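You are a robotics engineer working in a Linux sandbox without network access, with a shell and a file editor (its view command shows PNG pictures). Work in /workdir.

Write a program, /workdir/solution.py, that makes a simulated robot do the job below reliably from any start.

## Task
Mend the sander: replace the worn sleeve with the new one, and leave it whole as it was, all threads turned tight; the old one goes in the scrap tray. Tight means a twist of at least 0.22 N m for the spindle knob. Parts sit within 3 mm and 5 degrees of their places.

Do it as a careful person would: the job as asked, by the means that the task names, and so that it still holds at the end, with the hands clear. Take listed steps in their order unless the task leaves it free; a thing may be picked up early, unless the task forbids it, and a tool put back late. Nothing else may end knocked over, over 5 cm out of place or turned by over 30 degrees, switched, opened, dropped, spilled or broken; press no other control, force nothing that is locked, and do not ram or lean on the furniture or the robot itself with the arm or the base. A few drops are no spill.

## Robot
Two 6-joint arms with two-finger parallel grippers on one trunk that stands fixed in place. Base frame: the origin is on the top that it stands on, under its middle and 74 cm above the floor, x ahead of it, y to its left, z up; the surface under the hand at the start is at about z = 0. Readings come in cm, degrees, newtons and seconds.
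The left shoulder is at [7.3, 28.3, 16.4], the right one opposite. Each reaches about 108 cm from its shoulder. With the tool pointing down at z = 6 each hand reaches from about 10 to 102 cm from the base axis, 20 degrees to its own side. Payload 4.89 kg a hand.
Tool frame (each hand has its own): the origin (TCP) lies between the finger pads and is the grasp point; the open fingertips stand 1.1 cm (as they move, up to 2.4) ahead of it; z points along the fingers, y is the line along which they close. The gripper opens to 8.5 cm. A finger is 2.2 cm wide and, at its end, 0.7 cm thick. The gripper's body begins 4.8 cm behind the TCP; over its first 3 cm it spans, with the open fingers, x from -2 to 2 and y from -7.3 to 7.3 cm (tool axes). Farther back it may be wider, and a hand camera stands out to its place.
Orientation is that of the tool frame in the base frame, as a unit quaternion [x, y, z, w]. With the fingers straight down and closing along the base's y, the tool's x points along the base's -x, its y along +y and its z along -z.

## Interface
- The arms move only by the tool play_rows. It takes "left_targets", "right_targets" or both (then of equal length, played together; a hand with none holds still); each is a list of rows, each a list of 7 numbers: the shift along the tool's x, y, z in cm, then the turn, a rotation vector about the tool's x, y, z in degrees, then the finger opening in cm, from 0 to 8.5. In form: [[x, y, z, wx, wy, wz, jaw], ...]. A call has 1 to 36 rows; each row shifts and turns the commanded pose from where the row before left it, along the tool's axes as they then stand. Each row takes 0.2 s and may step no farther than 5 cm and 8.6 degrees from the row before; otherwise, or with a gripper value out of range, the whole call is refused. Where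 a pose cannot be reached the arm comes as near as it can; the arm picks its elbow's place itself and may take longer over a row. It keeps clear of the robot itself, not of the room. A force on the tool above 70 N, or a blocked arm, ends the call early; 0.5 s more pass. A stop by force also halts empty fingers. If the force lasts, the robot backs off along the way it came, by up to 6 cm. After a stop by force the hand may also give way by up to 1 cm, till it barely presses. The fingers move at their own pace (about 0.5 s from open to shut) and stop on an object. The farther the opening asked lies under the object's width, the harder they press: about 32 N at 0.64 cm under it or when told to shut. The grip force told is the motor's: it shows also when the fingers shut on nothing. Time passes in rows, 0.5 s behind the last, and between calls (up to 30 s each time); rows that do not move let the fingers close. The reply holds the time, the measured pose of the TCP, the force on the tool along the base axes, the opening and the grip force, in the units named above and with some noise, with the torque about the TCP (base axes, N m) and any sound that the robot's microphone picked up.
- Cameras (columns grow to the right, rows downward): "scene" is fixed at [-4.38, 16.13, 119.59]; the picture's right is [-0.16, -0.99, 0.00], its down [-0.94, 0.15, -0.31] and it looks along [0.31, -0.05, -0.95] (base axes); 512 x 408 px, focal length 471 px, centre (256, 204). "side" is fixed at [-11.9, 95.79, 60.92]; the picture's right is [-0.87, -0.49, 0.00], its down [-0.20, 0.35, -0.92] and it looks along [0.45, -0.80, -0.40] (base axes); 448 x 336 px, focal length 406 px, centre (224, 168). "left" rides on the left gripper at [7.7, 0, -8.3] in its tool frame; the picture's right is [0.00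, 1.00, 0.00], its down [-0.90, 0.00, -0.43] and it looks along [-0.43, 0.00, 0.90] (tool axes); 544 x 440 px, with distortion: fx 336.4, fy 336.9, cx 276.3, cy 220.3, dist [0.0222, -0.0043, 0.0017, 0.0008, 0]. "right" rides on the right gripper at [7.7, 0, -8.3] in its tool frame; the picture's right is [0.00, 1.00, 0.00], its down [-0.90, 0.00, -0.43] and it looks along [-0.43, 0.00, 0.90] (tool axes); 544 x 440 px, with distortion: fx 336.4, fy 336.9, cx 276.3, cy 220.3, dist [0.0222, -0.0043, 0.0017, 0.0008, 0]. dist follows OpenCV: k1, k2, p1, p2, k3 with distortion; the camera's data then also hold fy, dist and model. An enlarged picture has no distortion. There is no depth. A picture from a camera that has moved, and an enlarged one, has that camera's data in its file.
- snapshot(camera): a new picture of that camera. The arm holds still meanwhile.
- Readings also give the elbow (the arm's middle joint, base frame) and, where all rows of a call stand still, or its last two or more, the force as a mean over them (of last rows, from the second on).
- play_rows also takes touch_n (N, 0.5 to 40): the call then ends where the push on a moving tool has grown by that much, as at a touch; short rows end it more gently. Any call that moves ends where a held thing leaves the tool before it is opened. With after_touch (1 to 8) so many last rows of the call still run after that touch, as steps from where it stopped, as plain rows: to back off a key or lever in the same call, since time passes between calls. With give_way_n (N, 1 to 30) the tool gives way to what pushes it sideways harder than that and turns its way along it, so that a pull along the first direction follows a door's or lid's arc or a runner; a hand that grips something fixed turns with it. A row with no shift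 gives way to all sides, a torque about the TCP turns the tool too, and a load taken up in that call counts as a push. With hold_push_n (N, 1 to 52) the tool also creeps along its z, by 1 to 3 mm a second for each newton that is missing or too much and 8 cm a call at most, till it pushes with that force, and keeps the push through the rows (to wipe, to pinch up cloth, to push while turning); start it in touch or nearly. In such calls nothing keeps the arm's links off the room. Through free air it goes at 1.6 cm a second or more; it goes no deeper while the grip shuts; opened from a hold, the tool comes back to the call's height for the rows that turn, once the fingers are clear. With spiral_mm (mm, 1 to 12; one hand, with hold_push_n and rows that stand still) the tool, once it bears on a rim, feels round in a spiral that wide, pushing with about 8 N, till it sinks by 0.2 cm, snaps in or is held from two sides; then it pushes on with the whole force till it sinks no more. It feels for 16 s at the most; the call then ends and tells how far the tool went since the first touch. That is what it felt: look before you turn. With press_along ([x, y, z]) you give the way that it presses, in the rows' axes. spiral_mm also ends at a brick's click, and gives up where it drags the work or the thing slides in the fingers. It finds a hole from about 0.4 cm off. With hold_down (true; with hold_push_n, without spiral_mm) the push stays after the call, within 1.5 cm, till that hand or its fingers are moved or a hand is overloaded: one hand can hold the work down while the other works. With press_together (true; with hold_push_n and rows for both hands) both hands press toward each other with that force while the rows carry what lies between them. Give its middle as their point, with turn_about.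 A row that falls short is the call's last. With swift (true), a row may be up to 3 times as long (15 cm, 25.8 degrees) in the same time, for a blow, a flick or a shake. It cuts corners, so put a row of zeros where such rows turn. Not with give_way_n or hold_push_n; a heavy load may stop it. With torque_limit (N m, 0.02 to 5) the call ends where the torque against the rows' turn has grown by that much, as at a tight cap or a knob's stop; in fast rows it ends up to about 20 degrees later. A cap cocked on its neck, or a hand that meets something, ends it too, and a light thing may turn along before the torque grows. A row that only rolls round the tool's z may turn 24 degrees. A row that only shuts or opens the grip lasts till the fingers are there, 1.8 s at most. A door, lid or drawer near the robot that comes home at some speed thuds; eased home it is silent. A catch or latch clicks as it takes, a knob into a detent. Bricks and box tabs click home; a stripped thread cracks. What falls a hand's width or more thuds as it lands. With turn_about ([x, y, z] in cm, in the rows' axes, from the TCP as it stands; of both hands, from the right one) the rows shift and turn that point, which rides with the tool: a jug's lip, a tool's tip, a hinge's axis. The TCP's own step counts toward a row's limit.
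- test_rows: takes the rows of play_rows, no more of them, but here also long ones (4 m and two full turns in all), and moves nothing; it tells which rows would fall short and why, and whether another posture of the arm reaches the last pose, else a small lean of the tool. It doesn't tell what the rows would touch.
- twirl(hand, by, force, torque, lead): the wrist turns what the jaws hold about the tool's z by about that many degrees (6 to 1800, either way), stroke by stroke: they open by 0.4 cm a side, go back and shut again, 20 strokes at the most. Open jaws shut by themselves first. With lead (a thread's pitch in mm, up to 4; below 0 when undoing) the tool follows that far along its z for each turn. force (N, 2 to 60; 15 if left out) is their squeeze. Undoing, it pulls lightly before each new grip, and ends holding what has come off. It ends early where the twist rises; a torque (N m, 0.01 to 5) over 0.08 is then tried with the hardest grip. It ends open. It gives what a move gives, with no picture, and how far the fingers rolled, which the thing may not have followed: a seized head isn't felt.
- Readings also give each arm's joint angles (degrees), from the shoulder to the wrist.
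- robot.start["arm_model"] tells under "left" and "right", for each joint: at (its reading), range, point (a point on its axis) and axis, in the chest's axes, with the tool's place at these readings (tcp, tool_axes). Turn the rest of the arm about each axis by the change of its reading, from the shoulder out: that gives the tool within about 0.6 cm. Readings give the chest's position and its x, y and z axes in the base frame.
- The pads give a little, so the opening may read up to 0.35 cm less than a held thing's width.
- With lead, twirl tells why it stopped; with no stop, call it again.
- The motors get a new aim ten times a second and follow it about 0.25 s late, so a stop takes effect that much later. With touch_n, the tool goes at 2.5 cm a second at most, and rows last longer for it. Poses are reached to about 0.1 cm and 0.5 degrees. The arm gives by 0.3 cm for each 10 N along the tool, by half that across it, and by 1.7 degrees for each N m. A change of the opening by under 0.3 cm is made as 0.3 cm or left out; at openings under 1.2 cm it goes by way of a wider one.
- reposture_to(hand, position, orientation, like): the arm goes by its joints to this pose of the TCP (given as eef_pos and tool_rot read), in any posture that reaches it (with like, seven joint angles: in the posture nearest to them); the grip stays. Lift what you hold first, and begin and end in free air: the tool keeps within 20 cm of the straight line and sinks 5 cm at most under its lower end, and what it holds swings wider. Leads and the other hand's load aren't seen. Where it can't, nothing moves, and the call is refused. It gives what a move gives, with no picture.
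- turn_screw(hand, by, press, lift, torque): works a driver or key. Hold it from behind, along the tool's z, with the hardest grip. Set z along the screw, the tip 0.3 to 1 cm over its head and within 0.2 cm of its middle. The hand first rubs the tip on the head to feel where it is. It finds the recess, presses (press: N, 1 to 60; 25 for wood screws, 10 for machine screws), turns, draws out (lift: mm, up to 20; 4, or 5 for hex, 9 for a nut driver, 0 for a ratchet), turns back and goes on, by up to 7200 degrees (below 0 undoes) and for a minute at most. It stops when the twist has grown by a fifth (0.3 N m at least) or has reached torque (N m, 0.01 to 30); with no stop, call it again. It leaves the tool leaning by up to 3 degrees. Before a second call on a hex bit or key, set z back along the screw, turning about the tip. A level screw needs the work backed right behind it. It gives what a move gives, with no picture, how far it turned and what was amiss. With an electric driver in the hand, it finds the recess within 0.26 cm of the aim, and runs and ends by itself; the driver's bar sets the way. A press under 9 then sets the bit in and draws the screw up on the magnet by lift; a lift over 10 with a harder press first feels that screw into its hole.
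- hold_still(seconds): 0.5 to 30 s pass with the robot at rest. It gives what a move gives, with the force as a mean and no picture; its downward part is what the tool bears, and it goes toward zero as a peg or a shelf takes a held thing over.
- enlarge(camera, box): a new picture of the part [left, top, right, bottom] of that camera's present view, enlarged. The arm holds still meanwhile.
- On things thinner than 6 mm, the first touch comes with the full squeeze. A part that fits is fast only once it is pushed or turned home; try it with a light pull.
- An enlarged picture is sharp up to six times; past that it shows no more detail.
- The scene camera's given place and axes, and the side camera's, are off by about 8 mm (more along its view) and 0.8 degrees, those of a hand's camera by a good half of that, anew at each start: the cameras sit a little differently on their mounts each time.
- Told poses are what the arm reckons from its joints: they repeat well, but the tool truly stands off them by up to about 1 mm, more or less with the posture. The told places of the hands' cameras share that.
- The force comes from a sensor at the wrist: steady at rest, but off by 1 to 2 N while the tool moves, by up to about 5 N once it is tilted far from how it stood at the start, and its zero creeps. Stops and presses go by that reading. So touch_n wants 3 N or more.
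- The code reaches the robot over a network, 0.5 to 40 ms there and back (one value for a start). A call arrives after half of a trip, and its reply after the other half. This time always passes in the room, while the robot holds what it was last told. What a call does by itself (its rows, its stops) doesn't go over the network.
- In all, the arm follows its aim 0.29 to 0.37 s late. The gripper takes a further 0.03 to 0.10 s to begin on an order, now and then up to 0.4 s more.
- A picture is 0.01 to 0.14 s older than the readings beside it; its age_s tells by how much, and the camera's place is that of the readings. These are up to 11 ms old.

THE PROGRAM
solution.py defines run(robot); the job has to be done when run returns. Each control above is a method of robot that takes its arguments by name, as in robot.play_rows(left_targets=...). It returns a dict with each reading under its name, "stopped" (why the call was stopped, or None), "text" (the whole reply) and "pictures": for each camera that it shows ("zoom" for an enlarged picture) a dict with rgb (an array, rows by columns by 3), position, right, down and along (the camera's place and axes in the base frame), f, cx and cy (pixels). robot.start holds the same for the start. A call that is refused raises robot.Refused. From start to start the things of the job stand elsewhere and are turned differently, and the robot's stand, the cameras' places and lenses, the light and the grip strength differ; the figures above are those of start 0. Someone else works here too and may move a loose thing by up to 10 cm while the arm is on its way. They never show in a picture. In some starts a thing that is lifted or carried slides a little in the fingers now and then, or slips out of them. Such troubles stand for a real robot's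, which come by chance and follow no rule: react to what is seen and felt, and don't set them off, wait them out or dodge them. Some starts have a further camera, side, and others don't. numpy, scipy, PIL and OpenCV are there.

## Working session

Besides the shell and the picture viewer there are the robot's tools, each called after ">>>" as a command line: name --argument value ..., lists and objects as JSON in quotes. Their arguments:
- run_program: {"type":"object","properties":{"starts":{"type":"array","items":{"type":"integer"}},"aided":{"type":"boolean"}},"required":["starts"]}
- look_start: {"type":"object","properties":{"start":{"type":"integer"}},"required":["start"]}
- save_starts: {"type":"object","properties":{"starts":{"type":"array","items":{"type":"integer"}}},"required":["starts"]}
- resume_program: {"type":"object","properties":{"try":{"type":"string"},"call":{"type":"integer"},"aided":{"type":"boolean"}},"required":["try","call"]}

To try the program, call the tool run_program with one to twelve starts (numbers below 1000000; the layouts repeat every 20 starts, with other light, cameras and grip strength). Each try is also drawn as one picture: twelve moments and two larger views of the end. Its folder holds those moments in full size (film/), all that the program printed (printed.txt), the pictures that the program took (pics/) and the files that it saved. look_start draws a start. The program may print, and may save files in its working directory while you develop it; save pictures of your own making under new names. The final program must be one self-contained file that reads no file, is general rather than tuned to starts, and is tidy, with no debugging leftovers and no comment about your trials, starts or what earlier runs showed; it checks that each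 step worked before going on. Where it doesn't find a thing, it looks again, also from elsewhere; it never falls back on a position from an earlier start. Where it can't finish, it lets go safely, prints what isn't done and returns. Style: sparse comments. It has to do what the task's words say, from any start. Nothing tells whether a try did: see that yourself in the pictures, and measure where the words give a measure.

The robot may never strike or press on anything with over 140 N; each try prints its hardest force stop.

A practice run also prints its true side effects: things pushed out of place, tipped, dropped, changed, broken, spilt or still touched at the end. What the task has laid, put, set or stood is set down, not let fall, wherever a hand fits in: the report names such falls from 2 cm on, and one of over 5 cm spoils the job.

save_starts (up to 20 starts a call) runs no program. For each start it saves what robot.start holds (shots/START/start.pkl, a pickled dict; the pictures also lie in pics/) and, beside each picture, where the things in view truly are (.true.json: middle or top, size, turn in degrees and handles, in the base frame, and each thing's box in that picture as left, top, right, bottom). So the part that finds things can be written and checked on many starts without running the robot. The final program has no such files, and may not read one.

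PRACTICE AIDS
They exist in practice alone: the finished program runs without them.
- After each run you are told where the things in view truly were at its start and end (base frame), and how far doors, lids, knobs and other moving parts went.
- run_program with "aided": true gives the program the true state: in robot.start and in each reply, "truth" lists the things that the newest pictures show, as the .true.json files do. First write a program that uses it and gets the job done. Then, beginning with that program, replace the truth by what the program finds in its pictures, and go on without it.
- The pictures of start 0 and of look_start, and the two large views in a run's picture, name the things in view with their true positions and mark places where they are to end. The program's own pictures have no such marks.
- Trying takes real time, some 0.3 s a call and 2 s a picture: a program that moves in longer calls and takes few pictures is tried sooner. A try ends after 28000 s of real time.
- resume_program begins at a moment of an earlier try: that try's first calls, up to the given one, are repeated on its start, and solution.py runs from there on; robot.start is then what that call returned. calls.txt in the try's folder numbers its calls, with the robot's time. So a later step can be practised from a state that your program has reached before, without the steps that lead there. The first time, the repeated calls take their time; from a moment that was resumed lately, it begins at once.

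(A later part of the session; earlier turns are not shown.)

View /tmp/m.png

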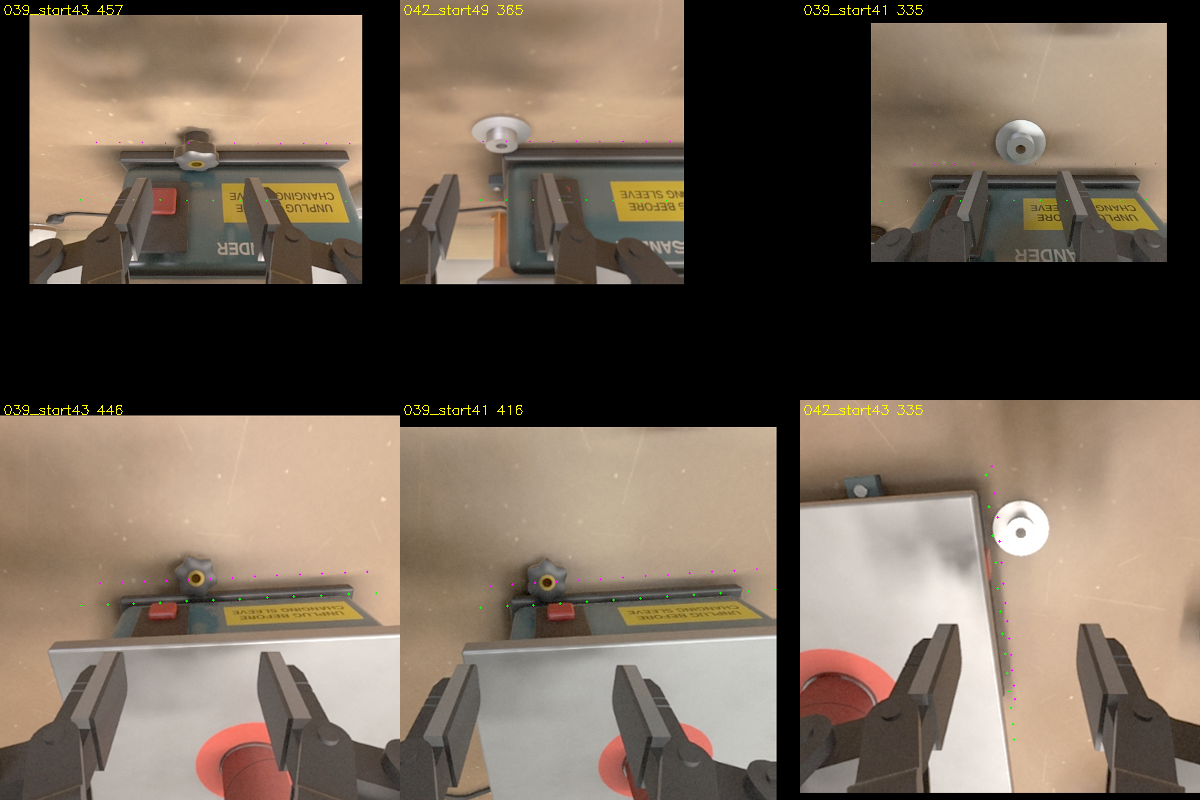

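```bash
cd /workdir; ls; ls src dev; wc -l src/*; cat src/45_bench*
```

```text
build.sh
dev
mont.py
pics
runs
shots
solution.py
src
start0
tab.py
dev:
a1.py
a2.py
a3.py
clean_0030.py
dbg.py
e1.py
e2.py
e3.py
e4.py
e5.py
e6.py
e7.py
ed.py
geo.py
hooks.py
ins.py
io_.py
lib0.py
lib1.py
lint.py
lost.py
maps.py
moved.py
quiet.txt
sec.sh
src_backup_0030
src_backup_1947
src_backup_2034
src_backup_2250
t_cast.py
t_edges.py
t_exam.py
t_exam2.py
t_find.py
t_knob.py
t_map.py
t_rank.py
x_drop.py
x_near.py
x_resume.py
x_skew.py
x_slip.py
x_survey.py

src:
10_head.py
20_shapes.py
30_vision.py
40_arm.py
45_bench.py
50_job.py
   69 src/10_head.py
   96 src/20_shapes.py
  303 src/30_vision.py
  182 src/40_arm.py
  241 src/45_bench.py
  662 src/50_job.py
 1553 total


# ---------------------------------------------------------------- parts and bench

ALL_YAWS = range(-180, 180, 15)

# The point of a part that comes between the pads, how far ahead of the TCP, and the part's width there.
# The fingers close along the axis that the part has tipped over, or at a skew to it just to get it into the open.
Hold = namedtuple('Hold', 'point ahead width skew', defaults=[0])


def farthest(discs):
    return (discs[2:, 0] + discs[2:, 3]).max()


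class Part:
    """entry: how far above its seat it is free; grasp: its hold from above; rests: holds for each way to lie.

    shape is what shows of it from above, whole what shows from any side, likeness the share of edges that proves it.
    """

    def __init__(self, name, shape, seat, entry, grasp, rests, whole=None, likeness=.62, spins=(0,),
                 is_round=True, is_tube=False):
        self.name, self.shape, self.whole, self.likeness = name, shape, whole or shape, likeness
        self.seat, self.entry, self.grasp, self.rests = seat, entry, grasp, rests
        self.is_round, self.is_tube, self.small = is_round, is_tube, shape.size < 8
        self.turns = [rot('z', yaw) @ rot(axis, tilt) @ rot('z', spin) for axis, tilt in rests for spin in spins
                      for yaw in ([0] if is_round and tilt % 180 == 0 else ALL_YAWS)]
        self.pose, self.hold, self.seated, self.lost_at, self.tried = None, grasp, False, None, []

    def middle(self, pose=None):
        return (pose or self.pose)(self.shape.middle)

    @property
    def askew(self):
        return self.hold is not self.grasp

    @property
    def top(self):
        return self.pose(self.whole.points)[:, 2].max()

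    @property
    def lies(self):
        return 12 < self.pose.tilt < 168

    @property
    def leans(self):
        return 10 < self.pose.tilt % 90 < 80

    @property
    def seen(self):
        return self.whole if self.askew else self.shape

    @property
    def opened(self):
        return min(self.hold.width + 2.1 + abs(self.hold.skew) / 15 * self.is_tube, WIDE_OPEN)

    def holds(self):
        rest = max(self.rests, key=lambda rest: rot(*rest)[2] @ self.pose.R[2])
        askew = [hold for hold in self.rests[rest] if self.lies or not hold.skew]
        return [self.grasp] if self.seated else [self.grasp, *askew] if self.pose.tilt < 12 else askew

    def grasps(self, level):
        """Poses of the tool for the present hold."""
        pose, hold = self.pose, self.hold
        if self.lies:
            yaws = np.degrees(np.arctan2(pose.R[1, 2], pose.R[0, 2])) + hold.skew + np.array([0, 180])
        else:
            yaws = ALL_YAWS if self.is_round else [pose.yaw + 180, pose.yaw][:1 + self.askew]
        if not self.askew:
            return [tool_pose(pose(hold.point), yaw) for yaw in yaws]
        tools, half = [], self.opened / 2 + .4
        fingers = block((-.7, .7), (-half, half), np.arange(fingertip(self.opened) - .4, -5, -.7))
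        for yaw, pitch in itertools.product(yaws, range(MIN_PITCH, MAX_PITCH - 10, 6)):
            tool = tool_pose(pose(hold.point), yaw, pitch) @ Pose(-hold.ahead * UP)
            tips = tool(block((-1.1, 1.1), [0], [fingertip(hold.width)]))
            tool = tool.moved(max(0, level + .25 - tips[:, 2].min()) * UP)
            x, y, z = (tool.inv @ pose)(self.whole.points).T
            clear_of_palm = np.where(np.abs(x) < 2.6, z - .5 * np.abs(y) > -4.4, z > -6).all()
            if clear_of_palm and not self.whole.touches((pose.inv @ tool)(fingers), .5):
                tools.append(tool)
        return tools

    def upright_pitch(self, grip):
        """The tool's pitch at which the part would stand."""
        period = 180 if self.is_tube else 360
        lowest = (MIN_PITCH + MAX_PITCH - period) / 2
        return (grip.inv.pitch - lowest) % period + lowest

    def awkwardness(self, tool):
        """Grows with the hand's lean, with the lean needed to stand the part up, and with like tries before."""
        repeats = sum(norm(tool.p - other.p) < 1.5 and np.trace(tool.R.T @ other.R) > 2.5 for other in self.tried)
        cost = 4 * repeats + (tool.pitch / 40) ** 2
        if self.hold.skew or not self.askew:
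            return cost
        upright = self.upright_pitch(tool.inv @ self.pose)
        reached = np.clip(upright, MIN_PITCH + 4, MAX_PITCH - 6)
        return cost + abs(upright - reached) / 2 + (reached / 60) ** 2

    def attitudes(self, tool, grip):
        """Ways to set the held part down, from upright to how it lies now; only a small part may topple."""
        if not self.askew:
            return [np.eye(3)]
        upright, hinge = self.upright_pitch(grip), rot('z', grip.inv.yaw)[:, 1]
        pitches = [] if self.hold.skew else np.arange(upright, tool.pitch, np.copysign(3, tool.pitch - upright))
        return [turned(np.radians(pitch - grip.inv.pitch) * hinge) for pitch in pitches
                if MIN_PITCH <= pitch <= MAX_PITCH and (self.small or abs(pitch - upright) < 10)] + [(tool @ grip).R]


class Bench:
    """What stands on the bench, in cells of 1 cm."""

    CORNER, CELLS, TALL = np.array([-10, -90]), (110, 180), 28.
    DEPTH = 44.

    def __init__(self, parts, bases):
        self.parts, self.sander, self.tray = parts, None, None
        self.bases = [cylinder(7, 0, 12) + at(base, 0) for base in bases]
        self.xy = np.stack(np.meshgrid(*map(np.arange, self.CELLS), indexing='ij'), -1) + self.CORNER
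        self.times_shown, self.times_bare = np.zeros((2, *self.CELLS))
        self.explained = np.any([norm(self.xy - base) < 21 for base in bases], 0)
        self.taken = np.zeros(self.CELLS, bool)

    @property
    def free(self):
        return self.times_bare > .4 * self.times_shown

    @property
    def back(self):
        """The x that nothing may pass, as a wall stands behind the sander."""
        return self.sander.p[0] + self.DEPTH if self.sander else np.inf

    def unblocked(self, view, level, skip=None):
        """The view without the parts and the bits of the sander that may hide a loose thing on that level."""
        for part in self.parts:
            for points in (part.pose(solid.points) for solid in part.whole.hiders if part.pose and part is not skip):
                if points[:, 2].max() > level + 1:
                    view = view.without(points)
        view = view.without(self.sander(cylinder(2.3, TABLE_TOP, SPINDLE_TIP)))
        return view.without(self.sander(TABLE.points * [1.03, 1.03, 1])) if level < TABLE_TOP else view

    def note(self, view):
        view, light = self.unblocked(view, 0), view.tones['light']
        around = cv2.medianBlur((40 * light.clip(0, 6)).astype(np.uint8), 25) / 40
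        plain = view.tones['bench'] * (light > around - .3)
        shown, bare = np.ones((2, *self.CELLS), bool)
        for shift in itertools.product((-.33, 0, .33), repeat=2):
            points = np.dstack([self.xy + shift, np.full(self.CELLS, .35)])
            pixels = view.project(points)
            shown &= view.sees(pixels) & (norm(points - view.eye.p) < 1.6 * view.eye.p[2])
            bare &= view.sample(plain, pixels) > .5
        self.times_shown += shown
        self.times_bare += shown & bare

    def avoid(self, p):
        near = norm(self.xy - p[:2]) < 3
        self.times_shown[near], self.explained[near] = np.inf, True

    def under(self, points, margin):
        hull = ConvexHull(points[:, :2]).equations
        return (self.xy @ hull[:, :2].T + hull[:, 2]).max(-1) < margin

    def explain(self, points):
        """Put what the pictures show round these points down to a known thing."""
        self.explained |= self.under(points, 2.5) & ~self.taken

    def settle(self):
        """The tall things seen so far stay where they are, even if a part comes to lie against them."""
        self.taken = (self.heights() == self.TALL) & (self.times_shown > 1)

    def things(self):
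        yield from self.bases
        if self.sander:
            yield self.sander(TABLE.blob[0] + .2 * UP)
            yield self.sander(cylinder(1.9, 0, SPINDLE_TIP))
            yield self.sander(block((5.8, 6.7), (-2.7, 2.7), [13]))
        if self.tray:
            yield self.tray(TRAY_RIM)

    def heights(self, skip=None):
        """Unknown things count as tall, unless they are as thin as a cable."""
        heights = np.where(self.free, 0, 1.5)
        unknown = ~self.free & ~self.explained
        if self.sander:
            unknown &= ~self.under(self.sander(TABLE.blob[0]), 4.5)
        if self.tray:
            unknown &= ~self.under(self.tray(TRAY_RIM), 3)
        bulky = cv2.morphologyEx(unknown.astype(np.uint8), cv2.MORPH_OPEN, np.ones((5, 5), np.uint8))
        heights[bulky > 0] = self.TALL
        standing = [part.pose(part.whole.points) for part in self.parts if part.pose and part is not skip]
        for points in [*self.things(), *standing]:
            heights = np.maximum(heights, self.under(points, .5) * points[:, 2].max())
        return heights

    def gaps(self, heights, discs):
        """Level distances from each disc to the things round it, and how high those stand above the disc."""
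        near = (heights > 0) & (norm(self.xy - discs[:, :2].mean(0)) < 42)
        return norm(self.xy[near] - discs[:, None, :2]) - discs[:, 3:], heights[near] - discs[:, 2:3]

    def crowding(self, heights, discs):
        """How closely things stand round the discs; infinite if more than the fingertips might touch."""
        if discs[:2, 2].min() < -.5 or discs[2:, 2].min() < .8 or farthest(discs) > self.back:
            return np.inf
        gap, above = self.gaps(heights, discs)
        if ((gap < 0) & (above > 0))[2:].any():
            return np.inf
        return np.sum(np.where(above > -.3, np.maximum(3 - gap, 0), 0).max(1, initial=0) ** 2)

    def overlap(self, heights, discs):
        """How far the discs reach into a margin round the things that stand higher than they do."""
        gap, above = self.gaps(heights, discs)
        return np.where(above > 0, 1.2 - gap, 0).max(1, initial=0).sum()

    def lift_needed(self, heights, discs):
        """How far the discs must rise to pass over what is near, and over a sleeve that someone may have moved."""
        gap, above = self.gaps(heights, discs)
        return 2 + (above - 4 * np.maximum(gap - 1.5, 0) ** 2).max(initial=7 - discs[:, 2].min())

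    def level(self, p):
        if self.sander:
            x, y, _ = self.sander.inv(p)
            if TABLE_X[0] < x < TABLE_X[1] and TABLE_Y[0] < y < TABLE_Y[1]:
                return TABLE_TOP
        return .4 if self.in_tray(p) else 0.

    def clearance(self, part, pose):
        return pose(part.whole.points)[:, 2].min() - self.level(part.middle(pose))

    def in_tray(self, p):
        return self.tray is not None and bool((np.abs(self.tray.inv(p)[:2]) < TRAY_RIM[2, :2] - 1).all())

    def astride_tray(self, discs, part):
        """Tells whether the tray's wall would come between a finger and the part."""
        inside = self.in_tray(part.middle())
        return any(tip[2] < TRAY_RIM[0, 2] and self.in_tray(tip) != inside for tip in discs[:2, :3])

    def includes(self, p):
        """Tells whether a point lies on the bench and off the robot."""
        near = norm(self.xy - p[:2]) < 14
        on_robot = norm(p[:2]) < 10 or any(norm(base.mean(0)[:2] - p[:2]) < 11 for base in self.bases)
        return 3 < p[0] < self.back and not on_robot and self.free[near].sum() > .2 * near.sum()
```

```bash
cd /workdir; cat src/50_job*
```

```text
# ---------------------------------------------------------------- the job

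PITCH = .125
TIGHT = .36
NUDGES = [(0, 0), (0, 0), (.13, 0), (-.13, 0), (0, .13), (0, -.13), (.2, .2), (-.2, -.2), (.2, -.2), (-.2, .2)]


def make_parts():
    def along(x, y, ahead, width):
        return [Hold((x, y, z), ahead, width) for z in (7.5, 10.5, 4)]

    tab, tab_across = Hold((2.2, 0, 14.8), 1, 1.75), Hold((2.2, 0, 14.9), .6, 4.15)
    guard = Part('guard', GUARD, TABLE_TOP, 2.3, Hold((2.2, 0, 15.8), 0, 1.75), is_round=False, rests={
        ('y', 0): [tab],
        ('y', 103): [*along(1.8, 0, .6, 7.15), tab, Hold((.9, 0, 14.2), 1.5, 2.7, 90)],
        ('y', -78): [*along(3, 0, .6, 7.15), tab, Hold((6.3, 0, .4), 1.5, .8, 90)],
        ('x', 90): [*along(2.4, 2.7, .8, 3.95), tab_across, Hold((6.3, 1.8, .4), 1.5, .8, 90)],
        ('x', -90): [*along(2.4, -2.7, .8, 3.95), tab_across, Hold((6.3, -1.8, .4), 1.5, .8, 90)]})
    skews = (30, -30, 60, -60, 15, -15, 45, -45, 75, -75)
    head = [Hold((0, 0, 1.3 if skew else 1.8), 1.5, 3.35, skew) for skew in (0, 90, *skews)]
    knob = Part('knob', KNOB_TOP, KNOB_SEAT, 2.3, Hold((0, 0, 3.2), 0, 3.35),
                {('y', tilt): head for tilt in (0, 62, 90, 180)}, whole=KNOB, likeness=.52, spins=(0, 20, 40))
    disc = [Hold((0, 0, .15), 1.25, 4.6, skew) for skew in (0, *skews, 90)]
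    washer = Part('washer', WASHER_TOP, WASHER_SEAT, 3.7, Hold((0, 0, 2.9), 0, 2.35),
                  {('y', 0): [Hold((0, 0, 1.5), 1.9, 2.35)], ('y', 30): disc, ('y', 150): disc, ('y', 180): disc},
                  whole=WASHER, likeness=.42)
    tube = [Hold((0, 0, z), .8, 4.25, skew) for skew in (0, 30, -30) for z in (3.8, 1.8, 5.8)]
    tube.append(Hold((0, 0, 3.8), .8, 7.6, 90))
    sleeves = (Part(name, shape, SLEEVE_SEAT, 8, Hold((0, 0, 7.8), 0, 4.25),
                    {('y', tilt): tube for tilt in (0, 48, 68, 90)}, is_tube=True)
               for name, shape in (('worn sleeve', WORN_SLEEVE), ('new sleeve', NEW_SLEEVE)))
    return [guard, knob, washer, *sleeves]


class Job:
    def __init__(self, robot):
        readings = dict(robot.start)
        self.arms = [Arm(robot, hand, readings) for hand in ('right', 'left')]
        self.active = None
        self.parts = self.guard, self.knob, self.washer, self.worn, self.new = make_parts()
        self.bench = Bench(self.parts, [arm.base for arm in self.arms])

    # ---- moving about

    def route(self, arm, goal, *then):
        """Poses that lead over what stands between here and the goal; none if the arm can't go there and on."""
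        heights, start = self.bench.heights(skip=arm.held), arm.pose
        way = arm.way(start.at_height(0), goal.at_height(0), 1.5, 8)
        passed = [arm.loaded(pose) for pose in way]
        strays = [max(arm.outside(pose.p), farthest(discs) - self.bench.back) for pose, discs in zip(way, passed)]
        if strays[-1] > 0 or max(strays) > strays[0] + .5:
            return []
        clear = [self.bench.lift_needed(heights, discs) for discs in passed]
        ends = np.maximum([start.p[2], goal.p[2]], max(clear))
        routes = [[start.at_height(first), goal.at_height(last)]
                  for first, last in (max(ends) + np.zeros(2), ends, max(ends) + np.full(2, 10))]
        low = np.minimum(np.maximum.accumulate(clear), np.maximum.accumulate(clear[::-1])[::-1])
        # A load is carried low, where a fall does least harm.
        routes.insert(0 if arm.held else len(routes), [pose.at_height(z) for pose, z in zip(way, low)])
        return next((route for route in routes if arm.can(*route[:-1:4], route[-1], goal, *then)), [])

    def travel(self, arm, goal):
        route = self.route(arm, goal)
        if route:
            arm.go(route[0])
            arm.go(route[-1], via=route[1:-1])
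            arm.go(goal)
        return bool(route)

    def reach(self, arm, goal):
        if not self.travel(arm, goal):
            raise Setback(f'the {arm.hand} arm has no way there')

    def park(self, arm):
        place = at(arm.base * [1, 1.05] + [32, 0], 48)
        if norm(arm.pose.p - place) > 3:
            self.reach(arm, tool_pose(place, arm.heading(place) + np.clip(arm.twist(arm.pose), -90, 90)))

    def use(self, arm):
        """Make this the working arm: the other one stands aside."""
        if self.active is not arm:
            self.park(next(other for other in self.arms if other is not arm))
            self.active = arm
        if arm.sander:
            self.set_sander(arm.sander)
        elif self.bench.sander:
            self.study_sander(arm)

    def roomiest(self, arm, poses, part, most=np.inf, cost=lambda pose: 0):
        """Of these poses of the tool, a reachable one with room round the hand and little to turn."""
        heights = self.bench.heights(skip=part)
        now = arm.twist(arm.pose)
        ranked = []
        for pose in poses:
            crowding, twist = self.bench.crowding(heights, arm.discs(pose, part.opened)), arm.twist(pose)
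            if abs(twist) < MAX_TWIST - 8 and crowding < most:
                ranked.append((crowding + cost(pose) + abs(twist - now) / 400 + abs(twist) / 600, pose))
        for _, pose in sorted(ranked, key=lambda entry: entry[0]):
            if self.route(arm, pose.moved(3 * UP) if arm.held else pose @ Pose(-5 * UP), pose):
                return pose
        return None

    # ---- looking for things

    def glance(self, arm):
        view = arm.look()
        if arm.held:
            return view.without((arm.pose @ arm.grip)(arm.held.whole.points))
        if arm.sander:
            self.bench.note(view)
        return view

    def views_of(self, arm, point, height):
        """Views of a point from a few sides."""
        now = np.clip(arm.twist(arm.pose), -70, 70)
        for twist in (0, 90, -90):
            yaw = arm.heading(point) + wrap(now + twist)
            place = point[:2] - rot('z', yaw)[:2, 0] * (.3 * (height + 8.3) - 7.7)
            x, y = arm.base + (place - arm.base) * max(1, 26 / norm(place - arm.base))
            pose = tool_pose([min(x, self.bench.back - 13), y, point[2] + height], yaw)
            lift = self.bench.lift_needed(self.bench.heights(skip=arm.held), arm.loaded(pose))
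            if self.travel(arm, pose.moved(max(lift, 0) * UP)):
                yield self.glance(arm)

    def lookouts(self, arm):
        side = np.sign(arm.base[1])
        for x, y, yaw in ((30, 2, 0), (34, 28, 0), (34, 26, -140), (48, 12, -90), (46, 40, 90), (50, 0, -170)):
            if self.travel(arm, tool_pose([x, side * y, 48], side * yaw)):
                yield self.glance(arm)

    def searching(self, near):
        """Views about a point, then of the whole bench, from either arm."""
        arms = sorted(self.arms, key=lambda arm: arm is not self.active)
        for arm in arms:
            self.use(arm)
            if arm.held:
                yield self.glance(arm)
            if near is not None:
                yield from self.views_of(arm, at(near, self.bench.level(near) + 4), 34)
            yield from self.lookouts(arm)
            if arm.held:
                return

    def sightings(self, view, shape, turns):
        """Poses at which a loose thing of this shape may lie, with their scores, the likeliest first."""
        bench, found = self.bench, []
        finder = by_edges if shape.tone == 'any' else by_colour
        for level in (0, TABLE_TOP):
            shown = bench.unblocked(view, level)
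            if level and shape.tone == 'red':
                shown = shown.without(bench.sander(RING.blob[0]))
            for score, pose in finder(shown, shape, turns, level):
                middle = pose(shape.middle)
                if abs(bench.level(middle) - level) < 1 and (level or bench.includes(middle)):
                    found.append((score, pose))
        return sorted(found, key=lambda entry: -entry[0])

    def close_views(self, part, point):
        arm = self.active
        for view in itertools.islice(self.views_of(arm, point, 11 + part.whole.size), 2):
            yield view, arm.look(zoom_on=point) if part.small else view

    def examine(self, part, point):
        """Look closely at a point; tells whether the part lies there."""
        pictures, starts, span = [], [], part.whole.size / 2 + 2.5
        for view, close in self.close_views(part, point):
            pictures.append(close)
            around = view.within(point + block(*[(2 - 2 * span, 2 * span - 2)] * 3))
            poses = [pose for _, pose in self.sightings(around, part.whole, part.turns)
                     if norm(part.middle(pose) - point) < span]
            for tilt in {round(pose.tilt) for pose in poses}:
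                starts += [pose for pose in poses if round(pose.tilt) == tilt][:3]
        views = [self.bench.unblocked(view, self.bench.level(point)) for view in pictures]
        fits = [fit(views, [part.whole], pose, (.5, .5, .3, 6, 6, 10), (20, 12, 8, 5, 3, 2, 2)) for pose in starts]
        fits = [(pose, support) for pose, support in fits if -.35 < self.bench.clearance(part, pose) < 1.1
                and edge_count(views, part.whole, pose) > .25 * edge_count(pictures, part.whole, pose)]
        pose, support = max(fits, key=lambda entry: entry[1], default=(None, 0))
        if support > part.likeness:
            part.pose = pose
            self.bench.explain(pose(part.whole.points))
        return part.pose is not None

    def on_spindle(self, part):
        """Tells whether the part sits on its seat or on the way there."""
        seat = self.bench.sander.moved(part.seat * UP)
        views = [close for _, close in self.close_views(part, part.middle(seat))]
        starts = [seat.moved(height * UP) for height in np.arange(0, part.entry + 1, .6) if views]
        fits = [fit([self.spindle_hidden(view, part, pose) for view in views], [part.shape], pose,
                    (.2, .2, .4, 3, 3, 3)) for pose in starts]
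        pose, support = max(fits, key=lambda entry: entry[1], default=(None, 0))
        if support > (.6 if part.is_tube else .5) and norm((pose.p - seat.p)[:2]) < .8:
            part.pose, part.seated = pose, True
        return part.seated

    def locate(self, part, near, views=()):
        """Tells whether the part was found: at the point, else round it, else anywhere on the bench."""
        bench, ruled_out = self.bench, []
        if near is not None:
            from_seat = norm(near[:2] - bench.sander(part.shape.middle)[:2])
            if (from_seat < 2.5 and self.on_spindle(part)
                    or self.examine(part, at(near, bench.level(near) + part.shape.middle[2]))
                    or 2.5 <= from_seat < 15 and self.on_spindle(part)):
                return True
        for view in itertools.chain(views, self.searching(near)):
            spots = [part.middle(pose) for _, pose in self.sightings(view, part.whole, part.turns)]
            for _ in range(2):
                spots = [spot for spot in spots
                         if all(arm is not self.active or norm(spot - other) > 3 for arm, other in ruled_out)]
                if spots:
                    if self.examine(part, spots[0]):
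                        return True
                    ruled_out.append((self.active, spots[0]))
        return False

    def search(self, part, near, views=()):
        part.pose, part.seated = None, False
        if not self.locate(part, near, views):
            raise Failed(f'the {part.name} is nowhere to be seen')

    def find_tray(self, views=()):
        near = self.bench.tray.p if self.bench.tray else None
        for view in itertools.chain(views, self.searching(near)):
            for overlap, pose in self.sightings(view, TRAY, [rot('z', yaw) for yaw in range(0, 180, 15)]):
                pose, support = fit([self.bench.unblocked(view, 0)], [TRAY], pose, (1, 1, .15, 1.5, 1.5, 10))
                if overlap > .82 and support > .6 and pose.p[2] < 1:
                    self.bench.tray = pose
                    self.bench.explain(pose(TRAY_RIM))
                    return
        raise Failed('the scrap tray is nowhere to be seen')

    def find_sander(self):
        for arm in self.arms:
            self.use(arm)
            for view in self.lookouts(arm):
                for overlap, pose in by_colour(view, GUARD, [rot('z', yaw) for yaw in ALL_YAWS], TABLE_TOP):
                    pose, support = fit([view], [GUARD], pose, (1, 1, .5, 1, 1, 10))
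                    if overlap > .75 and support > .6:
                        self.bench.sander = sander = Pose(at(pose.p, 0), rot('z', pose.yaw))
                        for part in (self.guard, self.knob, self.washer, self.worn):
                            part.pose, part.seated = sander.moved(part.seat * UP), True
                        return [view, *self.study_sander(arm)]
        raise Failed('the sander is nowhere to be seen')

    def set_sander(self, pose):
        for part in self.parts:
            if part.seated:
                part.pose = pose @ self.bench.sander.inv @ part.pose
        self.bench.sander = pose

    def study_sander(self, arm):
        """Look from all round; that fixes both the spindle's place and the camera's true mount."""
        top = next((part for part in self.parts if part.seated), None)
        shapes = [TABLE] + ([] if top is self.guard else [RING])
        if top and top is not self.washer:
            shapes.append(top.shape.raised(top.seat))
        sander, views, close = self.bench.sander, [], []
        way = -1 if arm.twist(arm.pose) > 0 else 1
        for height in (36 if top is self.guard else 29, 42):
            for twist, extra in ((-150, 0), (-50, 4), (50, 0), (150, 4)):
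                place = at(sander([2 if top is self.guard else 0, 0, 0]), height + extra)
                if self.travel(arm, tool_pose(place, arm.heading(place) + way * twist)):
                    views.append(self.glance(arm))
                    if top is self.knob:
                        close.append(arm.look(zoom_on=sander([0, 0, 21])))
            way = -way
            if len(views) < 3:
                continue
            loose = dict(slack=(1, 1, 0, 0, 0, 2), mount_slack=(.5, .5, .7, .6, .6, .6))
            pose, support = fit(views, shapes, sander, reaches=(24, 16, 12, 8, 5, 3), **loose)
            pose, support = fit(views + close, shapes, pose, reaches=(5, 3, 2, 2), **loose)
            if support > .55:
                arm.sander = pose
                self.set_sander(pose)
                for view in views:
                    self.bench.note(view)
                return views
        raise Failed('the sander could not be measured')

    def confirm(self, arm, part, close=False):
        """Measure the part again where it should be; tells whether it is there."""
        view = arm.look(part.middle() if close and part.small else None)
        view = self.bench.unblocked(view, self.bench.level(part.middle()), skip=part)
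        for shape in (part.seen, part.whole):
            pose, support = fit([view], [shape], part.pose, (.5, .5, .1, 1, 1, 4))
< truncated lines 287-347 >
...    self.use(arm)
            if part is self.knob and part.seated:
                place = part.pose(part.grasp.point)
                tool = tool_pose(place, arm.heading(place) - MAX_TWIST)
            else:
                grasps = [tool for tool in part.grasps(self.bench.level(part.middle()))
                          if not self.bench.astride_tray(arm.discs(tool, part.opened), part)]
                tool = self.roomiest(arm, grasps, part, cost=part.awkwardness)
            if tool:
                part.tried.append(tool)
                self.take(arm, part, tool)
                self.draw_off(arm) if part.seated else self.lift_clear(arm)
                self.inspect(arm)
                return arm
        self.make_room(part, arms)
        raise Lost('the hands find no way to it')

    def make_room(self, part, arms):
        """Move away any taller part that stands close by."""
        for other in self.parts:
            loose = not other.seated and not self.bench.in_tray(other.middle())
            if loose and other.top > part.top + 1 and norm((other.middle() - part.middle())[:2]) < 12:
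                self.handle(other, self.lay_aside, arms)

    def lift_clear(self, arm):
        """Raise the held part a little, and bring it out from under anything that would keep it from rising."""
        heights = self.bench.heights(skip=arm.held)
        arm.go(arm.pose.moved(2 * UP), step=1)
        if not self.bench.in_tray(arm.held.middle()):
            start = arm.pose
            poses = [start.moved(far * rot('z', yaw)[:, 0]) for far in range(1, 6) for yaw in ALL_YAWS]
            goal = min([start, *poses],
                       key=lambda pose: self.bench.overlap(heights, arm.loaded(pose)) + .1 * norm(pose.p - start.p))
            if goal is not start and arm.can(goal):
                arm.go(goal, step=1)

    def draw_off(self, arm):
        part = arm.held
        if part is self.knob:
            self.unscrew(arm)
        elif arm.feel(2.5 * UP, 12, step=.5):
            self.inspect(arm)
            raise Setback('it is stuck')
        if part is self.worn and self.drum_came_along(arm):
            raise Setback('the drum came up with it')
        arm.go(arm.pose.moved((part.seat + part.entry + 1 - self.inspect(arm).p[2]) * UP), step=1.5)
        part.seated = False
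        if part is self.guard:
            arm.go(arm.pose.moved(10 * arm.sander.R[:, 0]))

    def drum_came_along(self, arm):
        """The spindle's end shows inside the half-drawn sleeve, unless the drum hides it."""
        arm.go(arm.pose.moved((SLEEVE_SEAT + 4.8 - self.inspect(arm).p[2]) * UP), step=1.5)
        view = arm.look(zoom_on=arm.sander(SPINDLE_TIP * UP))
        end, around = (view.sample(view.tones['light'], view.project(arm.sander(circle(r, SPINDLE_TIP)))[None])
                       for r in (.2, .8))
        return np.percentile(end, 75) - np.median(around) < .5

    def places(self, arm, radius):
        """Free spots for the held part: near, with room round them, and off the other parts' ways to the spindle."""
        part, bench = arm.held, self.bench
        heights = bench.heights(skip=part)
        room, from_tall = (cv2.distanceTransform((heights < limit).astype(np.uint8), cv2.DIST_L2, 5) - radius
                           for limit in (1, bench.TALL))
        from_base, spots = norm(bench.xy - arm.base), (bench.xy - bench.sander.p[:2]) @ [1, 1j]
        cost = norm(bench.xy - part.middle()[:2]) + .3 * np.maximum(from_base - 45, 0)
        cost += 2 * np.maximum((20 if part.small or part.askew else 15) - from_tall, 0)
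        cost += 3 * np.maximum(-spots.imag * np.sign(arm.base[1]), 0)
        cost -= 3 * np.minimum(room, 8) if part.askew else 1.5 * np.minimum(room, 6)
        for other in self.parts:
            if other is not part and other.pose and not other.seated:
                spot = (other.middle() - bench.sander.p)[:2] @ [1, 1j]
                apart = np.abs(np.angle(spots / spot)) * np.minimum(np.abs(spots), abs(spot))
                cost += 2 * np.maximum(8 + other.shape.size / 2 - apart, 0)
        cramped = (room < 1.5) | (from_base < 29) | (bench.xy[..., 0] < 17) | (norm(bench.xy) < 24)
        if part.askew:
            cramped |= norm(bench.xy - part.tried[-1].p[:2]) < 7
        cost[cramped | (from_base > 72)] = np.inf
        while np.isfinite(cost.min()):
            xy = bench.xy[np.unravel_index(cost.argmin(), cost.shape)]
            cost[norm(bench.xy - xy) < 4] = np.inf
            yield xy

    def free_place(self, arm):
        """A pose on the bench for the held part, as upright as the hand can make it."""
        part = arm.held
        for attitude, most in itertools.product(part.attitudes(arm.pose, arm.grip), (1.5, 10)):
            radius = norm(((part.whole.points - part.whole.middle) @ attitude.T)[:, :2]).max()
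            for xy in itertools.islice(self.places(arm, radius), 25):
                tool = self.roomiest(arm, self.holding(arm, xy, 0, attitude), part, most)
                if tool:
                    return tool @ arm.grip
        raise Failed(f'there is no room on the bench for the {part.name}')

    def holding(self, arm, xy, level, attitude=np.eye(3)):
        """Poses of the tool that rest the held part on that level, so turned that it can be taken from above."""
        poses = (resting(arm.held.whole, rot('z', yaw) @ attitude, xy, level) for yaw in ALL_YAWS)
        return [pose @ arm.grip.inv for pose in poses if arm.held.is_round or pose.tilt > 12
                or abs(arm.twist(tool_pose(pose.p, pose.yaw + 180))) < MAX_TWIST - 20]

    def set_down(self, arm, place):
        part = arm.held
        self.reach(arm, place.moved(3 * UP) @ arm.grip.inv)
        self.inspect(arm)
        arm.go(place.moved(1.2 * UP) @ arm.grip.inv, step=1)
        arm.feel(-(2.3 if part.askew else 1.8) * UP, 3.5, step=.3)
        if abs(self.bench.clearance(part, self.inspect(arm))) > (1.2 if part.askew else .45):
            self.bench.avoid(part.middle())
            arm.go(arm.pose.moved(3 * UP))
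            raise Setback('it does not stand on the surface')
        self.release(arm)
        if part.askew or not self.confirm(arm, part):
            self.search(part, part.middle())

    def release(self, arm):
        arm.let_go(arm.held.opened)
        arm.back_off()

    def lay_aside(self, arm):
        self.set_down(arm, self.free_place(arm))

    def scrap(self, arm):
        bench, attitude = self.bench, self.worn.attitudes(arm.pose, arm.grip)[-1]
        for _ in range(4):
            tool = self.roomiest(arm, self.holding(arm, bench.tray.p[:2], .4, attitude), self.worn)
            if not tool:
                raise Setback('the tray is out of reach')
            self.reach(arm, tool.moved(6 * UP))
            turn, aim = (tool @ arm.grip).R, bench.tray.p
            self.inspect(arm)
            pose, support = fit([self.glance(arm)], [TRAY], bench.tray, (1, 1, .1, 0, 0, 5), (20, 12, 8, 5, 3, 2))
            if support > .5:
                bench.tray = pose
            else:
                self.find_tray()
            if norm(bench.tray.p - aim) < 1:
                break
        self.set_down(arm, resting(WORN_SLEEVE, turn, bench.tray.p[:2], .4))
        if self.worn.leans or not bench.in_tray(self.worn.middle()):
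            raise Setback('it is not well in the tray')

    def slide_on(self, arm):
        """Lower the held part onto its seat; the knob only as far as the thread's start."""
        part, sander = arm.held, arm.sander
        seat = sander.moved(part.seat * UP)
        if part.is_round:
            tool = self.roomiest(arm, self.holding(arm, seat.p[:2], part.seat + part.entry), part)
            if not tool:
                raise Setback('the spindle is out of reach')
            yaw = arm.heading(seat.p) + MAX_TWIST if part is self.knob else tool.yaw
            seat = Pose(seat.p, rot('z', yaw - arm.grip.inv.yaw))
        entry = seat.moved(part.entry * UP)
        if part is self.guard:
            self.reach(arm, entry.moved(sander.R @ [10, 0, 1]) @ arm.grip.inv)
            self.inspect(arm)
            arm.go(entry.moved(UP) @ arm.grip.inv, step=2)
        else:
            self.reach(arm, entry.moved(1.5 * UP) @ arm.grip.inv)
        for nudge in NUDGES:
            self.inspect(arm)
            arm.go(entry.moved(at(nudge, 0)) @ arm.grip.inv, step=1, fine=True)
            arm.feel(-(part.entry + .4) * UP, 4.5, step=.4)
            height = self.inspect(arm).p[2] - seat.p[2]
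            if height < (1.25 if part is self.knob else .22):
                part.seated = True
                return
            arm.go(arm.pose.moved((part.entry - height) * UP), step=1)
        raise Setback('it does not go onto its seat')

    def refit(self, arm):
        part = arm.held
        self.slide_on(arm)
        if part is self.knob:
            self.screw_in(arm)
        self.release(arm)
        if part is not self.washer:
            seat = arm.sander.moved(part.seat * UP)
            pose, support = fit([self.spindle_hidden(arm.look(), part, seat)], [part.shape], part.pose,
                                (.3, .3, .3, 1, 1, 2))
            if support < .4 or norm(pose.p - seat.p) > .3 or pose.tilt > 4:
                raise Lost('it did not stay on its seat')

    # ---- the knob's thread

    def regrip(self, arm, twist, height):
        """Open, roll to that twist of the wrist and shut again on the knob, which stands so high above its seat."""
        self.knob.pose = arm.sander.moved((KNOB_SEAT + height) * UP)
        place = self.knob.pose(self.knob.grasp.point)
        arm.let_go(4.4)
        arm.roll(twist - arm.twist(arm.pose))
        arm.go(tool_pose(place, arm.heading(place) + twist), fine=True)
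        self.close_on(arm, self.knob)

    def unscrew(self, arm):
        stroke = 2 * MAX_TWIST
        for _ in range(14):
            arm.roll(stroke, rise=PITCH * stroke / 360)
            height = self.inspect(arm).p[2] - KNOB_SEAT
            if height > .5 and not arm.feel(.6 * UP, 5, step=.15):
                return
            self.regrip(arm, -MAX_TWIST, height)
        raise Failed('the knob does not come off')

    def screw_in(self, arm):
        for _ in range(16):
            height = self.inspect(arm).p[2] - KNOB_SEAT
            stroke, idle = arm.twist(arm.pose) + MAX_TWIST, arm.read('moment')[2]
            pace = 23.5 if height > .3 else 8
            if arm.roll(-stroke, rise=-PITCH * stroke / 360, pace=pace, torque_limit=.12):
                while arm.twist(arm.pose) > 2 - MAX_TWIST:
                    torque = arm.read('moment')[2] - idle
                    if torque > TIGHT:
                        if self.inspect(arm).p[2] - KNOB_SEAT > .2:
                            raise Setback('it is tight before it is home')
                        return
                    arm.roll(-1.5 if torque > .06 else -8)
            self.regrip(arm, MAX_TWIST, self.inspect(arm).p[2] - KNOB_SEAT)
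        raise Failed('the knob does not tighten')

    # ---- the whole

    def put_back(self, arm):
        """Be rid of the held part: on its seat if it is still on the sander, else on the bench."""
        part = arm.held
        if part.seated:
            arm.feel(-((arm.pose @ arm.grip).p[2] - part.seat + .3) * UP, 4.5)
            self.inspect(arm)
            self.release(arm)
        else:
            self.lay_aside(arm)

    def recover(self, part):
        """Get to where the hand is empty and it is known where the part is, and whatever it may have hit."""
        arm = self.active
        if arm.held:
            self.put_back(arm)
        elif part.lost_at is not None:
            arm.set_jaw(part.opened)
            if norm(arm.pose.p - part.lost_at) < 15:
                arm.back_off()
            self.search(part, part.lost_at)
            fell, part.lost_at = part.lost_at[2] > part.middle()[2] + 3, None
            for other in self.parts:
                if fell and other is not part and not other.seated and norm(other.middle() - part.middle()) < 15:
                    self.search(other, other.middle())

    def handle(self, part, deliver, arms):
        for _ in range(10):
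            try:
                self.recover(part)
                arm = self.pick(part, arms)
                if not part.askew or part is self.worn and not part.leans:
                    return deliver(arm)
                self.lay_aside(arm)
            except Setback as trouble:
                print(f'{part.name}: {trouble}; trying again')
                arm = self.active
                if isinstance(trouble, Lost):
                    part.lost_at = part.middle(arm.pose @ arm.grip if arm.held else None)
                    arm.held = arm.grip = None
        raise Failed(f'the {part.name} could not be handled')

    def nearest(self, point):
        return sorted(self.arms, key=lambda arm: norm(arm.base - point[:2]))

    def prepare(self):
        views = self.find_sander()
        self.bench.note(views[0])
        views += itertools.islice(self.lookouts(self.active), 1, 3)
        self.search(self.new, None, views)
        self.find_tray(views)
        self.bench.settle()

    def take_knob_off(self, arms):
        self.use(arms[0])
        self.study_sander(arms[0])
        self.handle(self.knob, self.lay_aside, arms)

    def scrap_worn_sleeve(self):
        try:
            self.handle(self.worn, self.scrap, self.nearest(self.bench.tray.p))
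        except Failed:
            if self.active.held or not (self.worn.pose and self.bench.in_tray(self.worn.middle())):
                raise
            print('The worn sleeve fell into the tray and is left as it lies.')

    def steps(self):
        yield 'find the sander, the new sleeve and the tray', self.prepare
        arms = self.nearest(self.new.pose.p)
        yield 'take the guard off', lambda: self.handle(self.guard, self.lay_aside, arms)
        yield 'take the knob off', lambda: self.take_knob_off(arms)
        yield 'take the washer off', lambda: self.handle(self.washer, self.lay_aside, arms)
        yield 'scrap the worn sleeve', self.scrap_worn_sleeve
        for part in (self.new, self.washer, self.knob, self.guard):
            yield f'fit the {part.name}', lambda: self.handle(part, self.refit, arms)

    def lower(self, arm):
        arm.feel(-arm.pose.p[2] * UP, 4.5)
        self.release(arm)


def run(robot):
    job, troubles = Job(robot), (Failed, Setback, robot.Refused)
    try:
        for name, step in job.steps():
            step()
        print('The sander is mended.')
    except troubles as trouble:
        print(f'Not done: {name} and what follows ({trouble}).')
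    arm = job.active or job.arms[0]
    for way_out in (job.put_back, job.lower):
        with contextlib.suppress(*troubles):
            if arm.held:
                way_out(arm)
    with contextlib.suppress(*troubles):
        job.park(arm)
```

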